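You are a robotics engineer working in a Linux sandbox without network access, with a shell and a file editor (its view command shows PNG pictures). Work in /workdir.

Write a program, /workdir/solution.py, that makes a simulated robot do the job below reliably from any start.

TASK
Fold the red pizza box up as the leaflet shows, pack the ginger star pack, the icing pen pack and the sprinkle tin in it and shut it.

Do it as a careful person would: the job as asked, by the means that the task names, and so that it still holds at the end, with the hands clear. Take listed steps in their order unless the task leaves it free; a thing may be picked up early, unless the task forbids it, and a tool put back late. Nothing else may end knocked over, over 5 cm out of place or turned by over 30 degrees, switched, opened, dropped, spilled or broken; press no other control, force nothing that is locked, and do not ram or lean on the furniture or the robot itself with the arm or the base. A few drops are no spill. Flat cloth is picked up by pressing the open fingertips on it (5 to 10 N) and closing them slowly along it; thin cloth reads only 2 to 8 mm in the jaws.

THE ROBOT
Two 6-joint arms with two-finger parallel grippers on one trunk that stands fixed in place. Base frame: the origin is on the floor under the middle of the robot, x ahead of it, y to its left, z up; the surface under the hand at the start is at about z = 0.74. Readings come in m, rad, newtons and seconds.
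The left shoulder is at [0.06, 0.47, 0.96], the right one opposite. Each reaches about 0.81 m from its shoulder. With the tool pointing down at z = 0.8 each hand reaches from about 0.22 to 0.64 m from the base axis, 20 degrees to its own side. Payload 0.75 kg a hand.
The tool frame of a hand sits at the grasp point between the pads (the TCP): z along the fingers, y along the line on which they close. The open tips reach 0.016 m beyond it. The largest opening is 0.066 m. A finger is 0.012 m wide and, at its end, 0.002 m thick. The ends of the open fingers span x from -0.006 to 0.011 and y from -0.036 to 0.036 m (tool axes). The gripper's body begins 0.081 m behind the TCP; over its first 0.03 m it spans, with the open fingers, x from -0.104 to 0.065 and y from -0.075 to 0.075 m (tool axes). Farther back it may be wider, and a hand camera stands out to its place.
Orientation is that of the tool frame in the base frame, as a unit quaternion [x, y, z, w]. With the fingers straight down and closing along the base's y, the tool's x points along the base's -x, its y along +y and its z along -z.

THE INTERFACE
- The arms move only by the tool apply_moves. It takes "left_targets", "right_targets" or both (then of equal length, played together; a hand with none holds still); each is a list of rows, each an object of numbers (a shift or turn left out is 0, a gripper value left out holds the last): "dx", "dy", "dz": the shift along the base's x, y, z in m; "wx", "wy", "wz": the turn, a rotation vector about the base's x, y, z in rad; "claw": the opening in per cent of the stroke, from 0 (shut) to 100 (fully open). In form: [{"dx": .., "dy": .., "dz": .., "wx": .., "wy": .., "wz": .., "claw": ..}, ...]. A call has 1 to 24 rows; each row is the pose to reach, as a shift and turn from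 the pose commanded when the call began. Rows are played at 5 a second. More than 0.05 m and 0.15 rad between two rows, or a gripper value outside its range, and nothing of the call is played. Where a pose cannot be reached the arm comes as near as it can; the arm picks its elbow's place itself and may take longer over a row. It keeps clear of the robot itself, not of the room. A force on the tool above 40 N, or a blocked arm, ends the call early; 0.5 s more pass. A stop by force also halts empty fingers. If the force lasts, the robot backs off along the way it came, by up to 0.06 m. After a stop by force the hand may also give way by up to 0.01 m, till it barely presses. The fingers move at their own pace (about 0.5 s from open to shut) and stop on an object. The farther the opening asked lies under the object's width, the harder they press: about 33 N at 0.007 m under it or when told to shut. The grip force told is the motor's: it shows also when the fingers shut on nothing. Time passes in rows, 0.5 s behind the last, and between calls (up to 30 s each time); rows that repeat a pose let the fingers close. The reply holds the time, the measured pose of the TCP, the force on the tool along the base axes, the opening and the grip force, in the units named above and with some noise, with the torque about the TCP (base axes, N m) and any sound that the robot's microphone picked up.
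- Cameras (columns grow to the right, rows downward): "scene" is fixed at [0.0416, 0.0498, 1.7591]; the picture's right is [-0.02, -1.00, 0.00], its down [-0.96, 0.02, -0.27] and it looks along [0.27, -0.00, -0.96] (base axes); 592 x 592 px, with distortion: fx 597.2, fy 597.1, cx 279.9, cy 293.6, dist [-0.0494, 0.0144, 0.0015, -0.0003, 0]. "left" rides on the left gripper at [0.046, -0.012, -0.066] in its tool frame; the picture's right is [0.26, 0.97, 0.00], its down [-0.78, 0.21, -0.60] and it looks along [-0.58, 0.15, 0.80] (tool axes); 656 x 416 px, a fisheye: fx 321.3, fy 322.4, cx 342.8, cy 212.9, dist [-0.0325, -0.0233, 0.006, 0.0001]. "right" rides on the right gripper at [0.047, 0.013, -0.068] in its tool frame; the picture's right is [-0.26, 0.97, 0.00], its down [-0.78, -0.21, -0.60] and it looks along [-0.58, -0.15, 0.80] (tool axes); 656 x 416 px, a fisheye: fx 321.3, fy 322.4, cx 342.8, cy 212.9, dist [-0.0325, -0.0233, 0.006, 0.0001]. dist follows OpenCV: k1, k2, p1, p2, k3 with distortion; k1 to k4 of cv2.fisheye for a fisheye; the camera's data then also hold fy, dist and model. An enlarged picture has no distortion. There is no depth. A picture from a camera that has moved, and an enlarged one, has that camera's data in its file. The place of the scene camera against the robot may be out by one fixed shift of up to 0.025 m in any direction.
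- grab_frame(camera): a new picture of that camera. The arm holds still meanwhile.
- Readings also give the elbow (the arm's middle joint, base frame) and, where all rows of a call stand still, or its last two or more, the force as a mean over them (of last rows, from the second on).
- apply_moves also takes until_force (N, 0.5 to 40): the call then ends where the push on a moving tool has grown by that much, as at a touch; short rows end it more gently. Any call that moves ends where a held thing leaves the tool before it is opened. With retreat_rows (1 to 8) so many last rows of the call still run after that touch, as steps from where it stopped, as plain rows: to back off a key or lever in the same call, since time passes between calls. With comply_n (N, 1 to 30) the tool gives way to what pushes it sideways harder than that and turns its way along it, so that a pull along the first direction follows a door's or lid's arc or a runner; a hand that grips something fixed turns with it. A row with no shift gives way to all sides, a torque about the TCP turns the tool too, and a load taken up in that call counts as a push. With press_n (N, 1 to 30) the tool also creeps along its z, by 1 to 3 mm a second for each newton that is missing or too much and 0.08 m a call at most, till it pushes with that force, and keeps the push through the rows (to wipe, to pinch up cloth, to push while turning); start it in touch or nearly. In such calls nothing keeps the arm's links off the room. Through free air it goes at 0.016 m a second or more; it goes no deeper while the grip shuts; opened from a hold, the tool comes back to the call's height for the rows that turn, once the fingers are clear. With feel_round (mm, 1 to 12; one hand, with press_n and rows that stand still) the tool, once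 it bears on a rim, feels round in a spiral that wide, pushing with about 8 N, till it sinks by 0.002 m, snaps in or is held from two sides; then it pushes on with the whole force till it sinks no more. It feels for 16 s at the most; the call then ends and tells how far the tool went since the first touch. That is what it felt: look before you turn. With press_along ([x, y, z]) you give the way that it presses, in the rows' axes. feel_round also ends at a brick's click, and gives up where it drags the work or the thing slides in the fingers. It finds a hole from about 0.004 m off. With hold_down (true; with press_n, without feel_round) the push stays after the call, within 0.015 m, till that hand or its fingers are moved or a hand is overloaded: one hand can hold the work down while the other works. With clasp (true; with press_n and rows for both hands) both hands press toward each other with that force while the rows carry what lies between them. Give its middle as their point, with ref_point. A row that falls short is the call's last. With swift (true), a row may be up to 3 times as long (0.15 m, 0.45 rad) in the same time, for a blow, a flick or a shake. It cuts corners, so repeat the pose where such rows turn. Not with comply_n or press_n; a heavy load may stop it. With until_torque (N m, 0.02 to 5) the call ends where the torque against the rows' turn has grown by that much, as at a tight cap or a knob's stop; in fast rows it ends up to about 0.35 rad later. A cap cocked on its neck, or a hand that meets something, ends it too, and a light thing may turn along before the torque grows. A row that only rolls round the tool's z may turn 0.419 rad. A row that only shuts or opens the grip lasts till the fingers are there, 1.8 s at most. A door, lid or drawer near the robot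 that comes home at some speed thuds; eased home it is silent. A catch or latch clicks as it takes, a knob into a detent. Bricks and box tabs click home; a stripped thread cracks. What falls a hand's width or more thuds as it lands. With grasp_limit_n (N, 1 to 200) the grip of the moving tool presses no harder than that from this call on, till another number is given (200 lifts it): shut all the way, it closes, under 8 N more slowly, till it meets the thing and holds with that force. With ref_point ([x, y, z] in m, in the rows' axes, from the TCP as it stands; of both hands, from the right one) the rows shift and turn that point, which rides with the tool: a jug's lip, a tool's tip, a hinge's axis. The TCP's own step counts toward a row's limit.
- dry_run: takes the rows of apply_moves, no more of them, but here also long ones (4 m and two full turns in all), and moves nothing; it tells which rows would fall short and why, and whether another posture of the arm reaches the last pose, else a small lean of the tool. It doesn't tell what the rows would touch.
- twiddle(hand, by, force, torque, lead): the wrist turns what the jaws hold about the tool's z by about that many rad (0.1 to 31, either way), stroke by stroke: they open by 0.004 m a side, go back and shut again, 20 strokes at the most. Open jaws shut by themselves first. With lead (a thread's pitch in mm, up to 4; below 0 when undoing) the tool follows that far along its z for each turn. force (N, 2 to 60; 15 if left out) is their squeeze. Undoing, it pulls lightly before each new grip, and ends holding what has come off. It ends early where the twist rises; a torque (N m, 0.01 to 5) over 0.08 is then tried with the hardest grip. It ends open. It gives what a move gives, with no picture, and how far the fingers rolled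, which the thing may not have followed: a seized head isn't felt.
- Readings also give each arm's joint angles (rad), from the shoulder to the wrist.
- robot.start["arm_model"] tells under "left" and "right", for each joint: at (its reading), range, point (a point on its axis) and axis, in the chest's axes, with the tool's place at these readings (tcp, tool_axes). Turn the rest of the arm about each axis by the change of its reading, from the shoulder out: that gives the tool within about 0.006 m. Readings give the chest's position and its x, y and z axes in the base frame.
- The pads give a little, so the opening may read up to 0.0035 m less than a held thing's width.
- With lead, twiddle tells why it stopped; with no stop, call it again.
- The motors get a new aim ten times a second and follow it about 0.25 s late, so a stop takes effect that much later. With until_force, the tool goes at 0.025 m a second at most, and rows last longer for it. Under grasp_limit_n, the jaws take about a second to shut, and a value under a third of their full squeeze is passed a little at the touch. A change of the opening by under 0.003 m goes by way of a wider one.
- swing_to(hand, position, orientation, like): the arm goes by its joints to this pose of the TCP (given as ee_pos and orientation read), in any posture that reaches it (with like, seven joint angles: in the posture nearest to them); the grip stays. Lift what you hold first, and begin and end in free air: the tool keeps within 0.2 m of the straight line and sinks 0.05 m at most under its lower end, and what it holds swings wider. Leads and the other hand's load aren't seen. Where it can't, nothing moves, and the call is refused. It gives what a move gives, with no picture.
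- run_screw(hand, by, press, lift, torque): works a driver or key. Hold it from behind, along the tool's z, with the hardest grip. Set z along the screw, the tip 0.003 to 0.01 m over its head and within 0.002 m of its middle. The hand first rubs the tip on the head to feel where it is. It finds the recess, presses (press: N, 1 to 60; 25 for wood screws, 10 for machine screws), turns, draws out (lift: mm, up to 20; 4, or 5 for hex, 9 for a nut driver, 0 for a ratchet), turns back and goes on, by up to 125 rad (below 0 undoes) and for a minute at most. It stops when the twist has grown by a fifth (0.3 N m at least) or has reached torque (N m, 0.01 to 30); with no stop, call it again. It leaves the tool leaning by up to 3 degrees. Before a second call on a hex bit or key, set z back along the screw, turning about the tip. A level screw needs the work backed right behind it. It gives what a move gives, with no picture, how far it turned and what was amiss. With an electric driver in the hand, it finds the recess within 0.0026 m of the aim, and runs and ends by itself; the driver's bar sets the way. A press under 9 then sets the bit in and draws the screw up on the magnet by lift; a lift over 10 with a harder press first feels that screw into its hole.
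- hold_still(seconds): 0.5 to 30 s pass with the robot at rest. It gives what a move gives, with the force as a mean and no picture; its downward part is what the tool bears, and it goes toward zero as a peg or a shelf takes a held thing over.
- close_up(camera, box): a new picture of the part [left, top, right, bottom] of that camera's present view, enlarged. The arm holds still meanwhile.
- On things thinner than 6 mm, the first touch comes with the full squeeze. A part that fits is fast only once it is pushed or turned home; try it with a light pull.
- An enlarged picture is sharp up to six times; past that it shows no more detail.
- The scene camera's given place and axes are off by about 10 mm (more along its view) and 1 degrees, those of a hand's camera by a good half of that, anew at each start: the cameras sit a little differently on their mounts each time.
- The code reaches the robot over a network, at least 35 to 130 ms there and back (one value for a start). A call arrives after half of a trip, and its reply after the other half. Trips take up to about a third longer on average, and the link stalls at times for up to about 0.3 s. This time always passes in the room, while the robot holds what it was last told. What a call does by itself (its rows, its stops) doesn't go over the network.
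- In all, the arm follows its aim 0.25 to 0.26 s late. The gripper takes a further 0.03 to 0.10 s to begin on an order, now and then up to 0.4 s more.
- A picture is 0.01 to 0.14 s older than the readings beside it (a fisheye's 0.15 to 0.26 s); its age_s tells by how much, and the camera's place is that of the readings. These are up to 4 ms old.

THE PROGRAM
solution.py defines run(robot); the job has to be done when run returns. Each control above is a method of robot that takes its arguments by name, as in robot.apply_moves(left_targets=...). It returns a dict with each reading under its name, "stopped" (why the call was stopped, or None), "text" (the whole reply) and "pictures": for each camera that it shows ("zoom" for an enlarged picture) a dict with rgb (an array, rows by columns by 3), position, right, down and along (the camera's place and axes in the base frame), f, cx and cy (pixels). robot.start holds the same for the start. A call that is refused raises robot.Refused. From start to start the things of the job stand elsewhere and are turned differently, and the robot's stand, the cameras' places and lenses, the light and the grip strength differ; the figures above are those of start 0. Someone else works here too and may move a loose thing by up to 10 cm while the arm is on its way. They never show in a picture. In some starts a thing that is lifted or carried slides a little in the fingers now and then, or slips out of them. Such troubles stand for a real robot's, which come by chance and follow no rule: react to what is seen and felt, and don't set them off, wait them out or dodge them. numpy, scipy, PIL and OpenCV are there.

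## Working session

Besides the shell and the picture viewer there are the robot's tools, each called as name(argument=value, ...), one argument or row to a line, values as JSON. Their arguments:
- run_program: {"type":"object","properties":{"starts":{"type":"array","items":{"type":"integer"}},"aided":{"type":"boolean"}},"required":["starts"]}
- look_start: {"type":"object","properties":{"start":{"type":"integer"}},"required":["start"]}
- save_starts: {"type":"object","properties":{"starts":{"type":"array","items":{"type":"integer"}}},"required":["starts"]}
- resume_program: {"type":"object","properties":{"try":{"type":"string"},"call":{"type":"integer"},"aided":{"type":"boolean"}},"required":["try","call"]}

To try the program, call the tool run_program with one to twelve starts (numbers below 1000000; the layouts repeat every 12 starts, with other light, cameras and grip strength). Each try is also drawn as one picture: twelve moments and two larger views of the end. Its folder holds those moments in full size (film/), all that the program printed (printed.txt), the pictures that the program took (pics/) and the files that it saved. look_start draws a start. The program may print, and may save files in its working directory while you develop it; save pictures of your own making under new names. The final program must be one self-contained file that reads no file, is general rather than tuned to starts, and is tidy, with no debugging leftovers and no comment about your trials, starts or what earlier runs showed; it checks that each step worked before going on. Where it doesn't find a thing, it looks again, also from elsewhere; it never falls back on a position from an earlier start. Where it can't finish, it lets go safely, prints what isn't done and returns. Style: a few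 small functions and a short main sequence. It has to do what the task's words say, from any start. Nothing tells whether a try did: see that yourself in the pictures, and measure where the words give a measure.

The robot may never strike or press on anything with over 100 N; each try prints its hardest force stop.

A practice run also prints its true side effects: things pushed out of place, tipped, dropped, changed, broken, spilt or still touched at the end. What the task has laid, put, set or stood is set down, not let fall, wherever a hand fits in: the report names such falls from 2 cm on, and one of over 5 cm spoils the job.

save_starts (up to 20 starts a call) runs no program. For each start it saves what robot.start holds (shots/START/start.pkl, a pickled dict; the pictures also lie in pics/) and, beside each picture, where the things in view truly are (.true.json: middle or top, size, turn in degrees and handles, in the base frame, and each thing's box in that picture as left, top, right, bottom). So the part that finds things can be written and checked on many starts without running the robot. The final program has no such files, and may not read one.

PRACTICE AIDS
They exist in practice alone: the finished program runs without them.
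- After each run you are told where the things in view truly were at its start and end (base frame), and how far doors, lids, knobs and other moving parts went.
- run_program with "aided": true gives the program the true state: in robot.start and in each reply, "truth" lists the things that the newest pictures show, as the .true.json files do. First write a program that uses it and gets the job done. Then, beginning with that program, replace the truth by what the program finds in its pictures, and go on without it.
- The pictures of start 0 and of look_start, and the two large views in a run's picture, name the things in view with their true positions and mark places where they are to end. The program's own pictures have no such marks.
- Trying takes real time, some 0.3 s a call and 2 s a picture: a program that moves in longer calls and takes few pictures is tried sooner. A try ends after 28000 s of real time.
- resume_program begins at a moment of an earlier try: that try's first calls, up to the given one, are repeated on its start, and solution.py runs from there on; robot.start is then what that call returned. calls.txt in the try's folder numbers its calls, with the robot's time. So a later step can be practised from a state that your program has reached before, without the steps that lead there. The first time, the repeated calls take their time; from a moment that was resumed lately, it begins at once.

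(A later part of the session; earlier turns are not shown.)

```bash
cd /workdir && cat parts/d_see.py parts/e_calibrate.py parts/f_fold.py
```

```text
# ---------------------------------------------------------------- seeing

def picture_axes(picture):
    left, _, right = np.linalg.svd(np.array([picture["right"], picture["down"], picture["along"]], float).T)
    return left @ right


def sample(image, pixels):
    flat = pixels.reshape(-1, 1, 2).astype(np.float32)
    parts = [cv2.remap(image, flat[i:i + 30000], None, cv2.INTER_LINEAR) for i in range(0, len(flat), 30000)]
    return np.concatenate(parts).reshape(pixels.shape[:-1] + image.shape[2:])


class View:
    """A picture of a hand's fisheye camera and the joint readings at which it was taken."""

    def __init__(self, picture, arm, q):
        self.arm, self.q, self.rgb = arm, q, np.asarray(picture["rgb"])
        self.focal, self.centre = vec(picture["f"], picture["fy"]), vec(picture["cx"], picture["cy"])
        self.lens = np.r_[np.asarray(picture["dist"], float)[3::-1], 1]
        smooth = cv2.GaussianBlur(self.rgb.astype(np.float32), (0, 0), 0.7)
        self.redness = smooth @ vec(1, -2, 1).astype(np.float32) / (smooth.sum(-1) + 20)

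    def camera(self):
        return self.arm.camera(self.q)

    def project(self, points, camera=None):
        eye, spin = camera or self.camera()
        local = (points - eye) @ spin
        off = np.hypot(local[..., 0], local[..., 1]) + 1e-9
        angle = np.minimum(np.arctan2(off, local[..., 2]), 1.5)
        return self.centre + self.focal * local[..., :2] * (angle * np.polyval(self.lens, angle ** 2) / off)[..., None]

    def sees(self, pixels):
        return sample(self.arm.mask, pixels) > 0.99

    def normals(self, points, along, outward, camera=None):
        """Pixels of edge points, their outward normals in the picture, and pixels per metre outward."""
        pixels = self.project(points, camera)
        tangent = self.project(points + along * 1e-4, camera) - pixels + 1e-12
        normals = unit(tangent @ np.array([[0, 1], [-1, 0]]))
        scale = ((self.project(points + outward * 1e-4, camera) - pixels) * normals).sum(1) / 1e-4
        return pixels, normals * np.where(scale < 0, -1, 1)[:, None], np.abs(scale) + 1e-6


def find_steps(image, pixels, normals, reach):
    """Where the image drops most steeply along each normal, and by how much."""
    offsets = np.arange(-reach - 1.5, reach + 1.6, 0.5)
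    profile = sample(image, pixels[:, None] + normals[:, None] * offsets[:, None])
    drop = profile[:, :-4] - profile[:, 4:]
    best, each = drop[:, 1:-1].argmax(1) + 1, np.arange(len(pixels))
    before, peak, after = (drop[each, best + k] for k in (-1, 0, 1))
    shift = np.clip((after - before) / (2 * np.maximum(2 * peak - before - after, 1e-6)), -1, 1)
    return pixels + normals * (offsets[best + 2] + shift / 2)[:, None], peak


class Edges:
    """The rims of the box that a view should show as red against not red, and where it does show them."""

    def __init__(self, view, box, reach):
        self.view, self.pieces = view, []
        frames, eye = box.frames(), view.camera()[0]
        local, owner, points, along, outward = [], [], [], [], []
        for index, (name, panel) in enumerate(PANELS.items()):
            spin, shift = frames[name]
            local.append(panel.rim + EZ * np.sign(spin[:, 2] @ (eye - spin @ panel.rim[0] - shift)) * CARD / 2)
            owner.append(np.full(len(panel.rim), index))
            points.append(local[-1] @ spin.T + shift)
            outward.append(panel.rim_normals @ spin.T)
            along.append(np.cross(outward[-1], spin[:, 2]))
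        local, owner, points, along, outward = map(np.concatenate, (local, owner, points, along, outward))
        pixels, normals, scale = view.normals(points, along, outward)
        step = outward * (2 / scale)[:, None]
        which, face = cast(frames, eye, points - step)
        shown = (which == owner) & face & ~cast(frames, eye, points + step)[1] & view.sees(pixels)
        found, drop = find_steps(view.redness, pixels, normals, reach)
        good = shown & (drop > 0.05) & view.sees(found)
        self.expected = np.bincount(owner[shown], minlength=len(PANELS))
        self.local, self.owner, self.found, self.normals = local[good], owner[good], found[good], normals[good]

    def misses(self, frames, camera):
        """How many pixels each rim point lies from the edge found for it."""
        spins, shifts = (np.array(part)[self.owner] for part in zip(*frames.values()))
        points = np.einsum("nij,nj->ni", spins, self.local) + shifts
        return ((self.view.project(points, camera) - self.found) * self.normals).sum(1)


def fit(misses, x, expected, spread, noise):
    """Least squares that gives little weight to misses far beyond the noise, with a prior on x."""
    for _ in range(5):
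        now = misses(x)
        slopes = np.array([misses(x + step) - now for step in np.diag(spread * 1e-3)]) * 1e3
        weighted = slopes / (noise ** 2 + now ** 2)
        x = x - spread * np.linalg.solve(weighted @ slopes.T + np.eye(len(x)), weighted @ now + (x - expected) / spread)
    return x



class Match:
    """How well a state of the box explains the red and the thin cut edges in a view."""

    def __init__(self, view):
        self.view, self.camera = view, view.camera()
        self.red = cv2.pyrDown(np.clip(view.redness / 0.06 - 2, -1, 1) * view.arm.mask)
        dips = cv2.morphologyEx(view.redness, cv2.MORPH_BLACKHAT, np.ones((7, 7)))
        self.lines = cv2.GaussianBlur(np.clip(dips / 0.12 - 0.3, 0, 1), (0, 0), 1) - 0.15 * (view.redness > 0.2)

    def shape(self, frames, names=PANELS):
        canvas = np.zeros(self.red.shape, np.uint8)
        outlines = [PANELS[name].outline @ frames[name][0].T + frames[name][1] for name in names]
        pixels = np.round(self.view.project(np.vstack(outlines), self.camera) * 8).astype(np.int32)
        for polygon in np.split(pixels, np.cumsum([len(outline) for outline in outlines[:-1]])):
            cv2.fillPoly(canvas, [polygon], 1, shift=4)
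        return canvas

    def area(self, frames, heed=1):
        return 4 * np.sum(self.red * self.shape(frames) * heed)

    def cuts(self, frames, names):
        eye, points, owner = self.camera[0], [], []
        for name in names:
            panel, (spin, shift) = PANELS[name], frames[name]
            rim = panel.rim @ spin.T + shift
            facing = (unit(eye - rim) * (panel.rim_normals @ spin.T)).sum(1) > 0.3
            points.append(rim[panel.cut & facing])
            owner += [list(PANELS).index(name)] * len(points[-1])
        points = np.vstack(points + [eye + EZ])
        pixels = self.view.project(points, self.camera)
        shown = (cast(frames, eye, points)[0] == owner + [-2]) & self.view.sees(pixels)
        return 25 * sample(self.lines, pixels)[shown].sum()


def climb(score, x, steps, halvings):
    """Go uphill along the axes of x in ever shorter steps."""
    best = score(x)
    while halvings >= 0:
        before = best
        for step in np.diag(steps):
            for sign in (1, -1):
                while (value := score(x + sign * step)) > best:
                    x, best = x + sign * step, value
        if best == before:
            steps, halvings = steps / 2, halvings - 1
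    return x


def find_place(matches, box, states, moving, reach):
    """Slide the box onto the red, paying no heed to where its moving panels could be."""
    middle, heeds = mm(0, -60, 0), []
    for match in matches:
        swept = sum((match.shape(box.bent(state).frames(), moving) > 0 for state in states if moving), 0 * match.red)
        heeds.append(cv2.dilate(swept, np.ones((9, 9))) == 0)

    def placed(x):
        return Box(x - vec(*(rotation(EZ * x[2]) @ middle)[:2], 0), box.angles)

    def overlap(x):
        frames = placed(x).frames()
        return sum(match.area(frames, heed) for match, heed in zip(matches, heeds))

    return placed(climb(overlap, vec(*box.at(*middle * 1000)[:2], box.pose[2]), reach * vec(1, 1, 4), np.log2(reach / 0.001)))


def search_box(views, box, loose):
    """Roughly: where the box has slid to and how far the loose creases are folded now."""
    matches, moving, step = [Match(view) for view in views], list(loose), (0, 3, 9, 18)[len(loose)]
    for name, panel in PANELS.items():
        moving += [name] * (panel.parent in moving and name not in moving)
    states = [dict(zip(loose, angles)) for angles in product(np.arange(0, 100, step or 100), repeat=len(loose))]

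    def likeness(angles):
        frames = box.bent(dict(zip(loose, angles))).frames()
        return sum(match.area(frames) + match.cuts(frames, moving) for match in matches)

    for reach in (0.016, 0.008):
        box = find_place(matches, box, states[::3], moving, reach)
    best = max((vec(*state.values()) for state in states), key=likeness)
    return box.bent(dict(zip(loose, climb(likeness, best, np.full(len(loose), step / 2), 1))))


def fit_box(views, box):
    """Fit the place and all folded creases to the edges. Also returns the share of the edges that agree."""
    names, cameras = list(box.angles), [view.camera() for view in views]
    x = first = np.r_[box.pose, list(box.angles.values())]

    def misses(x):
        frames = Box(x[:3], dict(zip(names, x[3:]))).frames()
        return np.concatenate([e.misses(frames, camera) for e, camera in zip(edges, cameras)])

    for reach in (8, 4, 2.5):
        edges = [Edges(view, box, reach) for view in views]
        x = fit(misses, x, first, np.r_[0.004, 0.004, 0.02, np.full(len(names), 2.0)], max(reach / 4, 0.8))
        box = Box(x[:3], dict(zip(names, x[3:])))
    return box, np.sum(np.abs(misses(x)) < 1.5) / (sum(e.expected.sum() for e in edges) + 1)

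# ---------------------------------------------------------------- finding the blank and calibrating the arms

ERROR_SPREAD = np.r_[[0.02] * 3, [0.04] * 3, [0.006] * 3, [0.012] * 3, [0.006] * 3, [0.008] * 3]
CELL = 0.004
GROUND = np.stack(np.broadcast_arrays(np.arange(0.05, 0.9, CELL)[:, None], np.arange(-0.9, 0.7, CELL), TABLE), -1)


def finger_outline(s):
    """Points, tangents and outward directions of the outline of an open finger's end, in tool axes."""
    lines = [((8.5, 34.5, 16), (13.8, 44.8, -9), (1, 1, 0)), ((8.5, 33, 16), (-1.1, 32.9, 15.7), (0, -1, 1)),
             ((-1.1, 32.9, 15.7), (-13.3, 36, -19.3), (-1, 0, 0))]
    rows = [(a + (b - a) * t, unit(b - a), out) for a, b, out in np.array(lines) * vec(1, s, 1) / 1000
            for t in np.linspace(0.15, 0.9, 10)]
    return np.array(rows).transpose(1, 0, 2)


def mounted(arm, error):
    return arm.mount[0] + error[12:15], rotation(error[15:]) @ arm.mount[1]


def find_fingers(arm, views):
    """Mask the fingers, which stay dark in all views, and return the misfit of their outline as a function."""
    view, value = views[0], np.max([v.rgb.max(-1) for v in views], 0).astype(np.float32)
    dark = -np.log(cv2.GaussianBlur(value, (0, 0), 0.7) + 40)
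    free = (value > 0.5 * np.percentile(value, 70)).astype(np.uint8)
    arm.mask = cv2.erode(free, np.ones((9, 9)), borderValue=0).astype(np.float32)
    shifts, found, normals = np.mgrid[-60:61:2, -60:61:2].reshape(2, -1).T[:, None], [], []
    for s in (1, -1):
        pixels, out, _ = view.normals(*finger_outline(s), mounted(arm, np.zeros(18)))
        steps = sample(dark, pixels - 3 * out + shifts) - sample(dark, pixels + 3 * out + shifts)
        found.append(find_steps(dark, pixels + shifts[np.clip(steps, -0.3, 0.3).mean(1).argmax()], out, 8)[0])
        normals.append(out)
    points = np.vstack([finger_outline(s)[0] for s in (1, -1)])
    return lambda error: ((view.project(points, mounted(arm, error)) - np.vstack(found)) * np.vstack(normals)).sum(1)


def locate_blank(views):
    """Match the flat blank's shape to the red on the table."""
    evidence = np.zeros(GROUND.shape[:2], np.float32)
    for view in views:
        pixels = view.project(GROUND)
        evidence += view.sees(pixels) * np.where(sample(view.redness, pixels) > 0.15, 1, -1)
    evidence, best = np.pad(np.sign(evidence), 100), (0, None)
    for yaw in np.radians(np.arange(-180, 180, 3)):
        shape = np.zeros((201, 201), np.uint8)
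        for panel in PANELS.values():
            corners = (panel.corners @ rotation(EZ * yaw).T)[:, 1::-1] / CELL + 100
            cv2.fillPoly(shape, [np.round(corners).astype(np.int32)], 1)
        pattern = 2.0 * shape - cv2.dilate(shape, np.ones((13, 13)))
        score = cv2.matchTemplate(evidence, pattern.astype(np.float32), cv2.TM_CCORR) / np.abs(pattern).sum()
        if score.max() > best[0]:
            best = score.max(), Box(vec(*GROUND[np.unravel_index(score.argmax(), score.shape)][:2], yaw))
    return best[1] if best[0] > 0.5 else None


def fit_arm(arm, views, box, reaches, box_spread):
    """Find the arm's errors and the flat blank's place that explain all views. Returns the median miss in pixels."""
    fingers, first = find_fingers(arm, views), box.pose.copy()

    def misses(x):
        frames = Box(x[18:]).frames()
        return np.concatenate([e.misses(frames, arm.camera(e.view.q, x[:18])) for e in edges] + [fingers(x[:18])] * 3)

    for reach in reaches:
        edges, noise = [Edges(view, box, reach) for view in views], max(reach / 4, 1)
        x = fit(misses, np.r_[arm.error, box.pose], np.r_[np.zeros(18), first],
                np.r_[ERROR_SPREAD, box_spread * vec(1, 1, 3)], noise)
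        arm.error, box.pose = x[:18], x[18:]
    return np.median(np.abs(misses(x)))


def glance(arm, target, heading, lean, distance):
    """The aim from which the camera sees the target. The heading of its gaze (degrees) and the tool's lean
    (outward, sideways) count from the line between shoulder and target."""
    out = unit((target - arm.shoulder) * vec(1, 1, 0))
    tool = axes(lean[0] * out + lean[1] * np.cross(EZ, out) - EZ, turn(EZ, 90 + heading) @ out)
    return Aim(target + tool @ (TIP - arm.mount[0] - distance * vec(-0.4, 0, 0.92)), tool)


def survey(arm):
    """Look over the table from high up until the blank is found."""
    views = []
    for y, lean in ((0.12, 0.4), (0.28, 0.1), (0.42, -0.2)):
        arm.travel(Aim(vec(0.3, y * arm.side, 1.06), axes(vec(-0.2, -lean * arm.side, -1), EY)), 0, 0.01)
        views.append(arm.look())
        find_fingers(arm, views)
        box = len(views) > 1 and locate_blank(views)
        if box:
            return box, views
    raise Failed("the flat box was not found")


def calibrate(arm, box, views, box_spread):
    """Look at the flat blank in many postures and fit the arm's errors to it."""
    fit_arm(arm, views, box, (40, 25, 12, 6), 4 * box_spread)
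    for y, heading, lean, distance in CALIBRATION_LOOKS:
        aim = glance(arm, box.at(0, y if arm.side < 0 else 30 - 0.7 * y), -heading * arm.side, (lean[0], lean[1] * arm.side), distance)
        if arm.comfort(aim) > 0.3 and arm.travel(aim, TABLE + 0.08, 0.01):
            views.append(arm.look())
    if fit_arm(arm, views, box, (25, 12, 6, 3, 3), box_spread) > 0.8:
        raise Failed(f"the {arm.name} arm could not be calibrated")


CALIBRATION_LOOKS = [(-160, 0, (0, 0), 0.32), (-160, 60, (0.2, 0.4), 0.28), (-120, 100, (0, -0.3), 0.3),
                     (-60, 60, (0.4, 0), 0.28), (60, 50, (0.3, 0), 0.3), (60, 0, (0.6, -0.4), 0.3),
                     (0, -50, (0.5, 0.4), 0.3), (-100, -90, (0.2, 0), 0.28), (-160, -40, (0, -0.4), 0.26),
                     (-100, 20, (0, 0), 0.24)]



# ---------------------------------------------------------------- folding with one hand

PAD_SLOPE, CLAW_STEP, HOLD, LEAN, DRAW = 0.09, 0.0034, 18, 42, 0.015
FLAPS = {"inner": (49.7, (0,)), "flap": (44.3, (0, 30, -30)), **{("side", s): (53.2, (0, -30, 30, -60, 60)) for s in (1, -1)},
         **{("wing", s): (44, (-236, -260, -212)) for s in (1, -1)}}


def overfold(rest):
    """How far a crease must be folded to spring back to this angle."""
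    return 13 + rest / 0.6


class Flap:
    """A flap and the hand that folds it. The inner fingertip holds the card down `back` metres inside the
    crease, the hand leans about that tip, and the outer finger moves the flap."""

    def __init__(self, arms, box, name):
        panel, (length, places) = PANELS[name], FLAPS[name]
        self.name, self.angle, self.length = name, box.angles.get(name, 0), length / 1000
        self.out, self.width, self.back = box.way(*np.cross(EZ, panel.axis)), self.underside(self.angle).real.max(), 0.007
        options = []
        for along in places:
            self.origin = box.at(*(panel.pivot * 1000 + np.abs(panel.axis) * along + EZ * CARD * 1000))
            for self.finger in (1, -1):
                aims = [self.aim(lean, 0.055) for lean in (-3, 10, 25, LEAN)]
                options += [(arm, aims, self.origin, self.finger) for arm in arms]
        option, self.comfort = choose(options, box.bent({name: 0}).rims())
        if option is None:
            raise Failed(f"the {name} is out of reach")
        self.arm, _, self.origin, self.finger = option

    def aim(self, lean, gap, push=0, **more):
        cos, sin = np.cos(np.radians(lean)), np.sin(np.radians(lean))
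        tool = axes(sin * self.out - cos * EZ, -self.finger * (cos * self.out + sin * EZ))
        return Aim(self.origin - self.out * self.back, tool, gap, self.finger, -push * (EZ + 0.2 * self.out), **more)

    def underside(self, angle):
        """The flap's lower face at this angle, as complex numbers: outward from the crease, and up."""
        way = np.exp(1j * np.radians(angle))
        return np.linspace(0, self.length, 200) * way - 0.5j * CARD * (1 + way)

    def gap(self, angle, lean):
        """The opening at which the outer finger touches the flap at this angle."""
        seen = (self.underside(angle) + self.back) * np.exp(-1j * np.radians(lean))
        return (seen.real - PAD_SLOPE * seen.imag)[seen.imag >= min(0, seen.imag.max())].max()

    def press(self, *aims):
        return self.arm.move(*aims, press=HOLD)

    def straddle(self, gap):
        """Come down with the outer finger clear of the flap's edge and press the inner one on the card."""
        above, height = self.aim(-3, gap).shifted(EZ * 0.005), self.underside(self.angle).imag.max() + 0.015
        need = self.back + self.width + 0.006 if height > 0.02 else gap
        clear = above.shifted(self.out * max(need - JAWS, 0), gap=min(max(need, gap + CLAW_STEP * (need > gap)), JAWS))
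        self.arm.travel(clear.shifted(EZ * height), TABLE + max(height, 0.075), 0.01)
        landed = self.arm.move(clear, above) and self.arm.settle(above) and \
            self.arm.move(self.aim(-3, gap), self.aim(-3, gap, HOLD)) and self.press(self.aim(-3, gap, HOLD, rows=2))
        self.find_tip()
        return landed

    def find_tip(self):
        self.back = (self.origin - self.arm.now().tip(self.finger)) @ self.out

    def leave(self, *aims):
        last = replace(aims[-1] if aims else self.arm.aim, push=EZ * 0, rows=1)
        for _ in range(3):
            if self.arm.move(*aims, last, last.shifted(0.03 * (EZ - last.tool[:, 2]))):
                break
            aims, last = (), self.arm.aim.shifted(EZ * 0.005, gap=JAWS, rows=3)

    def pinch(self):
        """Lift a low flap: squeeze it between its edge and the crease and lean the hand."""
        arm, low = self.arm, self.angle < 4
        self.back = 0.0055 if self.name == "inner" else 0.008 + 0.0001 * self.angle
        wide = min(self.gap(self.angle, -3) + (0.003 if low else 0.002), JAWS)
        going = self.straddle(wide)
        for squeeze in 0.0025 + wide - self.gap(self.angle, -3) + CLAW_STEP * np.arange(3):
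            if going and arm.grip() < (8 if low else 4):
                going = self.press(replace(arm.aim, squeeze=max(squeeze, CLAW_STEP), rows=2))
                NOTE("closed", self)
        if not going:
            return self.leave()
        claw, first = arm.aim.gap - arm.aim.squeeze, arm.gap()
        self.find_tip()
        path = []
        for lean in np.linspace(-1, LEAN, 24):
            shrink = max(self.back, 0) * (np.cos(np.radians(self.angle)) - np.cos(np.radians(self.angle + 1.1 * lean + 3)))
            held = claw - CLAW_STEP * np.floor(shrink / CLAW_STEP + 0.45)
            path.append(self.aim(lean, first - shrink, HOLD, squeeze=first - shrink - held).shifted(-self.out * DRAW * lean / LEAN))
        going = self.press(*path)
        NOTE("leant", self)
        self.find_tip()
        self.leave(*[self.aim(22, first, 12, squeeze=0.002, rows=4), self.aim(17, wide + 0.002, 3, rows=3)] * going)

    def bend(self, target, dwell=0):
        """Fold a raised flap over, as far toward the target as one stroke can, and hold it there so many seconds."""
        self.back = min(JAWS + 0.003 - self.width, 0.85 * self.length)
        wide, lean = min(self.back + self.width + 0.012, JAWS), 38
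        if not self.straddle(wide):
            return self.leave()
        limit = lean + 80
        if self.back > 0.016:
            limit = lean + 90 + np.degrees(np.arcsin(self.back * np.cos(np.radians(lean + 5)) / self.length))
        upright = self.aim(-3, min(self.gap(min(target - 40, 72), -3), wide), HOLD, rows=6)
        leaning = self.aim(lean, self.gap(min(target, lean + 72), lean), HOLD, rows=10)
        over = self.aim(lean, self.gap(min(target, limit), lean), HOLD, rows=6)
        going = self.press(upright, leaning, over)
        NOTE(("over", round(limit)), self)
        if going and dwell and limit > target:
            going = self.press(replace(over, rows=round(5 * dwell)))
            NOTE("dwelt", self)
        back = [replace(over, push=-EZ * 8, rows=2), replace(leaning, push=-EZ * 6, rows=6), self.aim(10, wide, 4, rows=5)]
        self.leave(*back * going)
```

```bash
cd /workdir && cat parts/g_pair.py parts/h_place.py parts/i_things.py
```

```text
# ---------------------------------------------------------------- folding with two hands

ABOVE_WALLS = TABLE + 0.085
FINGER = np.array([mm(x, y, -h) for h in range(0, 60, 3) for x in (-4.8 - 0.35 * h, 4.8 + 0.21 * h)
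                   for y in (0.09 * h, 1.5 + 0.41 * h)])


def swept(aims):
    return np.vstack([aim.hull(LATTICE) for aim in aims])


def hold_down(arm, points, avoid):
    """Press the box down at one of the points, keeping clear of the points to avoid."""
    options = ((arm, [Aim(point, tool, 0)]) for point in points for tool in arm.stances(point, (0, 15, 30, 45)))
    option, comfort = choose(options, avoid)
    NOTE(("hold", round(comfort, 1)))
    if comfort < 0:
        raise Failed(f"the {arm.name} hand finds no place to hold the box")
    aim = option[1][0]
    aim = aim.shifted(EZ * 0.0048 * abs(aim.tool[2, 0]))
    arm.travel(aim.shifted(EZ * 0.008), ABOVE_WALLS, 0.002)
    pressed = replace(aim, push=-EZ * 15)
    arm.move(aim, pressed) and arm.move(replace(pressed, rows=3), press=15, hold_down=True)


def let_go(arm):
    arm.move(arm.aim.shifted(EZ * 0.01, push=EZ * 0, rows=2), arm.aim.shifted(EZ * 0.05, push=EZ * 0, rows=1))


def touch(box, name, angle, place, tool, finger=0, gap=0.0, force=0, **more):
    """One fingertip, or both shut, against the outside of a side or an ear that is folded to this angle."""
    spin, shift = box.bent({name: angle}).frames()[name]
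    flesh = np.vstack([FINGER * vec(1, f, 1) for f in (1, -1) if f != -finger]) @ tool.T @ spin
    depth = flesh[np.abs(place[0] + flesh[:, 0]) < 0.134, 2].max() + CARD / 2
    return Aim(shift + spin @ (place - EZ * depth), tool, gap, finger, force * spin[:, 2], **more)


def side_strokes(arms, box, s, target):
    """The ways to push a raised side over and down: the arm, the aims there and the aims back."""
    rest = box.angles["side", s]
    angles = np.linspace(rest - 14, target, 8)
    for y in (25, 0, -45):
        for arm in arms:
            for tool in arm.stances(box.at(81 * s, y), (0, 15)):
                aims = [touch(box, ("side", s), angle, mm(126 * s, y, 0), tool, force=force, rows=3)
                        for angle, force in zip(angles, np.interp(angles, (rest, 130, 160), (0, 6, 11)))]
                yield arm, aims, [replace(aim, push=aim.push / 2, rows=2) for aim in aims[::-1]]


def ear_strokes(arms, box, name, target):
    """The ways to turn an ear in. The outer finger pushes it low down, so that the side stays up; then the
    inner finger takes over and squeezes it toward the side."""
    _, s, e = name
    first = box.angles.get(name, 0) - 14
    box = box.bent({("side", s): max(box.angles["side", s], 84)})
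    for lean in (15, 25, 35):
        for outer in (1, -1):
            tool = axes(box.way(0, -e * np.tan(np.radians(lean)), -1), box.way(outer * s, 0))
            aims = [touch(box, name, angle, mm(x * s, 125 * e, 0), tool, outer, 0.036, rows=2)
                    for angle, x in zip(np.linspace(first, 115, 10), np.linspace(95, 101, 10))]
            aims.append(replace(aims[-1], gap=0, rows=4))
            aims.append(touch(box, name, 85, mm(101 * s, 125 * e, 0), tool, outer, rows=3))
            for angle in np.linspace(85, target, 9):
                aim = touch(box, name, angle, mm(101 * s, 125 * e, 0), tool, -outer, rows=2)
                spare = np.interp(angle, (target - 40, target), (0.018, 0))
                aims.append(replace(aim, gap=min(0.083 + spare - (aim.point - box.at(0, 0)) @ box.way(s, 0), JAWS)))
            aims[12].rows = 6
            yield from ((arm, aims, aims[-1:12:-1] + [aims[12].shifted(box.way(0, 0.008 * e))]) for arm in arms)


def stroke(arms, box, strokes, holds):
    """Make the most comfortable of the strokes while the other hand holds the box at one of the points."""
    (arm, there, back), comfort = choose(strokes)
    NOTE(("stroke", arm.name, round(comfort, 1)))
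    holder, = (other for other in arms if other is not arm)
    arm.park()
    hold_down(holder, holds[holder.side], np.vstack([box.rims(), swept(there[::2])]))
    half = len(there) // 2
    if arm.travel(there[0], ABOVE_WALLS, 0.002) and arm.move(*there[1:half]):
        NOTE("begun")
        if arm.move(*there[half:], there[-1]) and there[-1].push.any():
            arm.insist(there[-1], 26)
        NOTE("swept")
        arm.move(*back)
    let_go(arm)
    let_go(holder)


class Chain:
    """A row of panels that one hand moves while the other holds the floor. Points in the row's middle plane
    are complex numbers: outward from its first crease, and up."""

    def __init__(self, box, names, lengths, finger, across=0):
        panel = PANELS[names[0]]
        self.box, self.names, self.lengths, self.finger = box, names, mm(*lengths), finger
        self.origin = box.at(across, panel.pivot[1] * 1000, CARD * 500)
        self.out, self.angles = box.way(*np.cross(EZ, panel.axis)), vec(*(box.angles.get(name, 0) for name in names))

    def face(self, angles, short=0.0):
        """The point on the outside of the last panel, this far short of its end."""
        ways = np.exp(1j * np.radians(np.cumsum(angles)))
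        return ways @ self.lengths[:len(ways)] - ways[-1] * (short + 0.5j * CARD)

    def aim(self, point, lean, gap=JAWS, outer=False, **more):
        """The inner or the outer fingertip at this point, with the fingers pointing inward by the lean."""
        cos, sin = np.cos(np.radians(lean)), np.sin(np.radians(lean))
        tool = axes(-sin * self.out - cos * EZ, self.finger * (sin * EZ - cos * self.out))
        return Aim(self.origin + self.out * point.real + EZ * point.imag, tool, gap,
                   -self.finger if outer else self.finger, **more)

    def scoop(self, angles, lean=45):
        """The outer finger under the end of the row."""
        tip = self.face(angles) - 0.018 * np.exp(1j * np.radians(max(sum(angles), 85 - lean)))
        return self.aim(complex(tip.real, max(tip.imag, 0.005)), lean, outer=True)

    def raising(self, upright, folded):
        """The aims that scoop the row up to the first set of angles and push it on to the second."""
        start = self.scoop(self.angles)
        angles = np.vstack([np.linspace(self.angles, upright, 22), np.linspace(upright, folded, 9)])
        before = self.aim(self.face(self.angles).real + 0.009 + 1j * (start.point - self.origin)[2], 30, outer=True)
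        return [before, replace(start, rows=5)] + [self.scoop(a) for a in angles]

    def span(self, inner, outer, **more):
        """The inner and the outer fingertip at these points."""
        return self.aim(inner, -np.degrees(np.angle(outer - inner)), abs(outer - inner), **more)

    def hand_over(self, tip):
        """The inner fingertip takes the outer one's place, and that goes over the corner and behind the first panel."""
        behind = complex(0.002, 0.043)
        gap, lean = min(abs(behind - tip) + 0.012, JAWS), -np.degrees(np.angle(behind - tip))
        return [self.aim(tip, 45, 0, outer=True, rows=6), self.aim(tip, lean - 32, 0, rows=5),
                self.aim(tip, lean - 32, gap, rows=8), self.aim(tip, lean, gap, rows=6), self.span(tip, behind, rows=3)]

    def space(self, *poses):
        return np.vstack([self.box.bent(dict(zip(self.names, angles))).rims() for angles in poses])


def front_stages(chain):
    """The aims that raise the front wall, get the outer finger behind it, roll the inner wall over the ears
    and squeeze it home."""
    hooked, push = [91, 48, 10], -chain.out * 3 - EZ * 4
    tip = chain.face(hooked, 0.018)
    change = chain.hand_over(tip)

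    down = []
    for *state, short in (62, 11, 18), (78, 12, 18), (90, 16, 18), (90, 32, 16), (90, 48, 12), (90, 62, 9), (90, 76, 9), (90, 90, 9):
        tip = chain.face([91, *state], short / 1000)
        down.append(chain.span(tip, complex(0.001, min(0.043, tip.imag)), squeeze=0.002, rows=3,
                               push=-chain.out * 2 + EZ * (7 * np.cos(np.radians(90 + sum(state))) - 1)))
    home = replace(down[-1], squeeze=0.009, rows=4)
    raising = chain.raising([91, 7, 6], hooked)
    raising[-9:] = [replace(aim, push=push) for aim in raising[-9:]]
    return raising, [replace(aim, push=push) for aim in change], down, [home]


def fold_front(arms, box):
    """Raise the front wall and lock the inner wall over the ears."""
    box = box.bent({"front": 6, "top": 3, "inner": 3})
    chains = [Chain(box, ["front", "top", "inner"], [52.9, 7.1, 49.7], finger) for finger in (1, -1)]
    (arm, aims, chain), comfort = choose((arm, sum(front_stages(c), [])[::3], c) for c in chains for arm in arms)
    NOTE(("front", round(comfort, 1)))
    holder, = (other for other in arms if other is not arm)
    stages = front_stages(chain)
    going = arm.travel(stages[0][0], ABOVE_WALLS)
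    carry_box([holder], box, box.pose, lambda: arm.move(stages[0][1]))
    NOTE("propped")
    avoid = np.vstack([swept(aims[-9:]), chain.space((90, 0, 0), (90, 45, 0), (90, 90, 0))])
    hold_down(holder, [box.at(0, y, 3) for y in (-20, -45)], avoid)
    stages[0][:2] = []
    for aims in stages:
        for i in range(0, len(aims), 11 if len(aims) > 9 else 1):
            going = going and arm.move(*aims[i:i + (11 if len(aims) > 9 else 1)])
            NOTE("front")
    HOME(arm, chain, stages[-1][0])
    arm.move(replace(arm.aim, point=arm.aim.tip(), finger=0, gap=max(arm.gap() + 0.006, 0.02), squeeze=0, push=EZ * 0, rows=3))
    NOTE("opened")
    let_go(arm)
    let_go(holder)


def lid_chains(box):
    return [Chain(box, ["back", "lid"], [53, 163.2], finger) for finger in (1, -1)]


def lid_lift(box, finger):
    """The aims that raise the flat lid by its flap."""
    frames = [box.bent({"back": angle}).frames()["flap"] for angle in np.linspace(box.angles.get("back", 0), 44, 14)]
    return [Aim(shift + spin @ mm(0, -327, 0), axes(spin[:, 1], finger * spin[:, 2]), CARD, squeeze=0.003)
            for spin, shift in frames]


def lid_push(chain):
    """The aims that bring the lid over, till one finger holds it ajar and the other backs the back wall."""
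    ajar = [91, 50]
    slide = [chain.aim(chain.face(ajar, short), 45, outer=True, push=-EZ * 2, rows=4) for short in (0.06, 0.121)]
    return chain.raising([92, chain.angles[1]], ajar) + slide + \
        [replace(aim, push=-EZ * 4 - chain.out * 3) for aim in chain.hand_over(chain.face(ajar, 0.121))]


def lid_tuck(box, finger):
    """The aims that take the lid's front corner between the fingers, steer the flap in and press the lid shut."""
    chain, flap = Chain(box, ["back", "lid", "flap"], [53, 163.2, 44.3], finger), box.angles["flap"]
    states = [(52, flap - 25, 0.04), (52, flap, 0.04), (55, 112, 0.04), (62, 112, 0.026), (68, 110, 0.026),
              (73, 107, 0.026), (81, 101, 0.026)]
    aims = [chain.aim(chain.face([90, lid, flap], 0.022), -45, gap, rows=3) for lid, flap, gap in states]
    return aims + [chain.aim(chain.face([90, 81], 0.018), 0, 0.026, True, rows=9),
                   chain.aim(chain.face([90, 90], 0.018), 0, 0.026, True, push=-EZ * 8, rows=6)]


def shut_lid(arms, box):
    (arm, aims, chain), comfort = choose((arm, lid_push(c)[::2], c) for c in lid_chains(box) for arm in arms)
    NOTE(("push", round(comfort, 1)))
    holder, = (other for other in arms if other is not arm)
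    arm.park()
    avoid = np.vstack([swept(aims[-6:]), chain.space((90, 30), (90, 45), (90, 55))])
    hold_down(holder, [box.at(0, 83, 56) if box.angles["front"] > 80 else box.at(0, 110, 3)], avoid)
    if box.angles.get("back", 0) < 10:
        (_, aims), comfort = choose((arm, lid_lift(box, finger)) for finger in (1, -1))
        NOTE(("lift", round(comfort, 1)))
        arm.travel(replace(aims[0], gap=0.03, squeeze=0), ABOVE_WALLS)
        arm.move(replace(aims[0], rows=4))
        arm.move(*aims)
        NOTE("lifted")
        arm.move(*aims[:5:-1], replace(aims[5], gap=0.03, squeeze=0, rows=3))
        let_go(arm)
        NOTE("released")
        LOOK(arm, box)
    chain = Chain(box, chain.names, chain.lengths * 1000, chain.finger)
    aims = lid_push(chain)
    arm.travel(aims[0], TABLE + 0.07 + chain.face(chain.angles).imag)
    for i in range(0, len(aims), 6):
        arm.move(*aims[i:i + 6])
        NOTE("lid")
    holder.move(holder.aim.shifted(EZ * 0.004, push=EZ * 0, rows=2), holder.aim.shifted(box.way(0, 0.07, 0.03), push=EZ * 0))
    (_, aims), comfort = choose(((holder, lid_tuck(box, finger)) for finger in (1, -1)), swept([arm.aim]))
    NOTE(("tuck", round(comfort, 1)))
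    holder.travel(aims[0].shifted(box.way(0, 0.04, 0)), 0, 0.01)
    holder.settle(aims[0])
    for aim in aims[1:]:
        holder.move(aim)
        NOTE("tuck")
    arm.move(arm.aim.shifted(box.way(0, -0.02, 0.02), push=EZ * 0), arm.aim.shifted(box.way(0, -0.08, 0.1), push=EZ * 0))
    NOTE("clear")
    holder.move(replace(holder.aim, rows=5 * LID_DWELL + 1))
    NOTE("dwelt")
    for _ in range(3):
        holder.move(holder.aim.shifted(EZ * 0.008, push=EZ * 0, rows=3))
        NOTE("up")
    let_go(holder)


# ---------------------------------------------------------------- moving the box

def drag_box(arms, box, goal):
    """Slide the box to the goal (x, y) with the fingertips pressed on it."""
    way = vec(*(goal - box.pose[:2]), 0)
    points = [box.at(0, y, 3) for y in (0, -40, 40, -200, 160)]
    options = ((arm, [Aim(point, tool, 0), Aim(point + 1.1 * way, tool, 0)])
               for point in points for arm in arms for tool in arm.stances(point, (0, 15, 30)))
    (arm, (start, end)), _ = choose(options, box.rims())
    MAKE_WAY(arm)
    arm.travel(start.shifted(EZ * 0.008), ABOVE_WALLS, 0.004)
    arm.move(start, replace(start, push=-EZ * 15))
    arm.move(replace(end, push=unit(way) * 6 - EZ * 15, rows=max(int(np.linalg.norm(way) / 0.015), 4)), press=15)
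    let_go(arm)


def carry_box(arms, box, goal, meanwhile=None):
    """Take the box by a raised side and slide it to the goal (x, y, yaw); tilt it there if something
    is to be done meanwhile."""
    count = int(np.abs((goal - box.pose) / vec(0.012, 0.012, 0.04)).max()) + 3

    def grips(s, y, lean, finger, steps):
        for pose in np.linspace(box.pose, goal, steps):
            moved = Box(pose)
            yield Aim(moved.at(81.5 * s, y, 34), axes(moved.way(0, lean, -1), moved.way(finger, 0)), CARD, squeeze=0.003)

    ways = [(s, y, lean, finger) for lean in (0, 0.3, -0.3) for y in (0, -40, 40) for s in (1, -1) for finger in (1, -1)
            if box.angles.get(("side", s), 0) > 70]
    (arm, _, way), _ = choose((arm, list(grips(*way, 3)), way) for way in ways for arm in arms)
    aims = list(grips(*way, count))
    meanwhile or MAKE_WAY(arm)
    arm.travel(replace(aims[0], gap=0.06, squeeze=0), ABOVE_WALLS, 0.002)
    arm.move(replace(aims[0], rows=5))
    arm.move(*aims)
    if meanwhile:
        arm.move(aims[-1].shifted(EZ * 0.036, rows=5))
        NOTE("tilted")
        meanwhile()
        NOTE("under")
    arm.move(replace(aims[-1], rows=5 if meanwhile else 1), replace(aims[-1], gap=0.05, squeeze=0, rows=4))
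    let_go(arm)

# ---------------------------------------------------------------- the things to pack

RAYS = np.stack([np.cos(np.radians(np.arange(0, 360, 10))), np.sin(np.radians(np.arange(0, 360, 10)))])


@dataclass
class Thing:
    """A pack or a round tin: its size, the colour of its sides (hues, least saturation), its row in the box (mm),
    and where it was seen last (x, y, yaw)."""
    name: str
    size: np.ndarray
    colour: tuple
    row: float
    pose: np.ndarray = None

    def round(self):
        return self.size[0] == self.size[1]

    def corners(self, pose, foot=TABLE):
        plan = RAYS.T if self.round() else CORNERS[::2, :2] * 2 - 1
        plan = plan * self.size[:2] / 2 @ rotation(EZ * pose[2])[:2, :2].T + pose[:2]
        return np.vstack([np.c_[plan, np.full(len(plan), z)] for z in (foot, foot + self.size[2])])

    def blobs(self, view):
        hsv = cv2.cvtColor(cv2.GaussianBlur(view.rgb, (0, 0), 0.7), cv2.COLOR_RGB2HSV)
        low, high, saturation = self.colour
        mask = cv2.inRange(hsv, (low, saturation, 30), (high, 255, 255)) * (view.arm.mask > 0.99)
        mask = cv2.morphologyEx(mask, cv2.MORPH_CLOSE, np.ones((7, 7)))
        contours = cv2.findContours(mask, cv2.RETR_EXTERNAL, cv2.CHAIN_APPROX_NONE)[0]
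        return [c[:, 0] for c in sorted(contours, key=cv2.contourArea)[:-6:-1] if cv2.contourArea(c) > 40]

    def match(self, view, blob, foot):
        """The pose whose outline reaches as far as the blob's in all directions, and the usual miss in metres."""
        camera, reach, seen = view.camera(), blob @ RAYS, (blob @ RAYS).max(0) + 0.7
        free = sample(cv2.erode(view.arm.mask, np.ones((5, 5)), borderValue=0), blob[reach.argmax(0)]) > 0.99
        grid = GROUND.reshape(-1, 3)[::3] + EZ * self.size[2] / 2
        middle = grid[np.linalg.norm(view.project(grid, camera) - blob.mean(0), axis=1).argmin()]
        if self.round():
            foot_ring = (view.project(self.corners(middle, foot), camera) @ RAYS).argmax(0) < RAYS.shape[1]
            free &= foot_ring

        def misses(pose):
            lower, upper = np.split(view.project(self.corners(pose, foot), camera) @ RAYS, 2)
            least = lower if self.round() else upper
            return (np.clip(seen, least.max(0), np.maximum(lower, upper).max(0)) - seen)[free]

        if free.sum() < (12 if self.round() else 24):
            return middle, 1
        pose = min((vec(*middle[:2], yaw) for yaw in np.radians(np.arange(0, 180, 10))), key=lambda p: np.std(misses(p)))
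        for noise in (8, 3, 1.5):
            pose = fit(misses, pose, pose, vec(0.02, 0.02, 0.2), noise)
        return pose, np.percentile(np.abs(misses(pose)), 70) * np.linalg.norm(middle - camera[0]) / view.focal[0]

    def spot(self, view, foot=TABLE):
        """Look for the thing in the view. True if it is there."""
        found = [self.match(view, blob, foot) for blob in self.blobs(view)]
        self.found = found
        pose, miss = min(found, key=lambda f: f[1], default=(None, 1))
        if miss < 0.003:
            self.pose = pose
        return miss < 0.003


def things():
    return [Thing("ginger star pack", mm(115, 52, 26), (45, 90, 60), -53.5),
            Thing("icing pen pack", mm(110, 38, 20), (100, 122, 110), 2),
            Thing("sprinkle tin", mm(46, 46, 26), (13, 28, 175), 48)]
```

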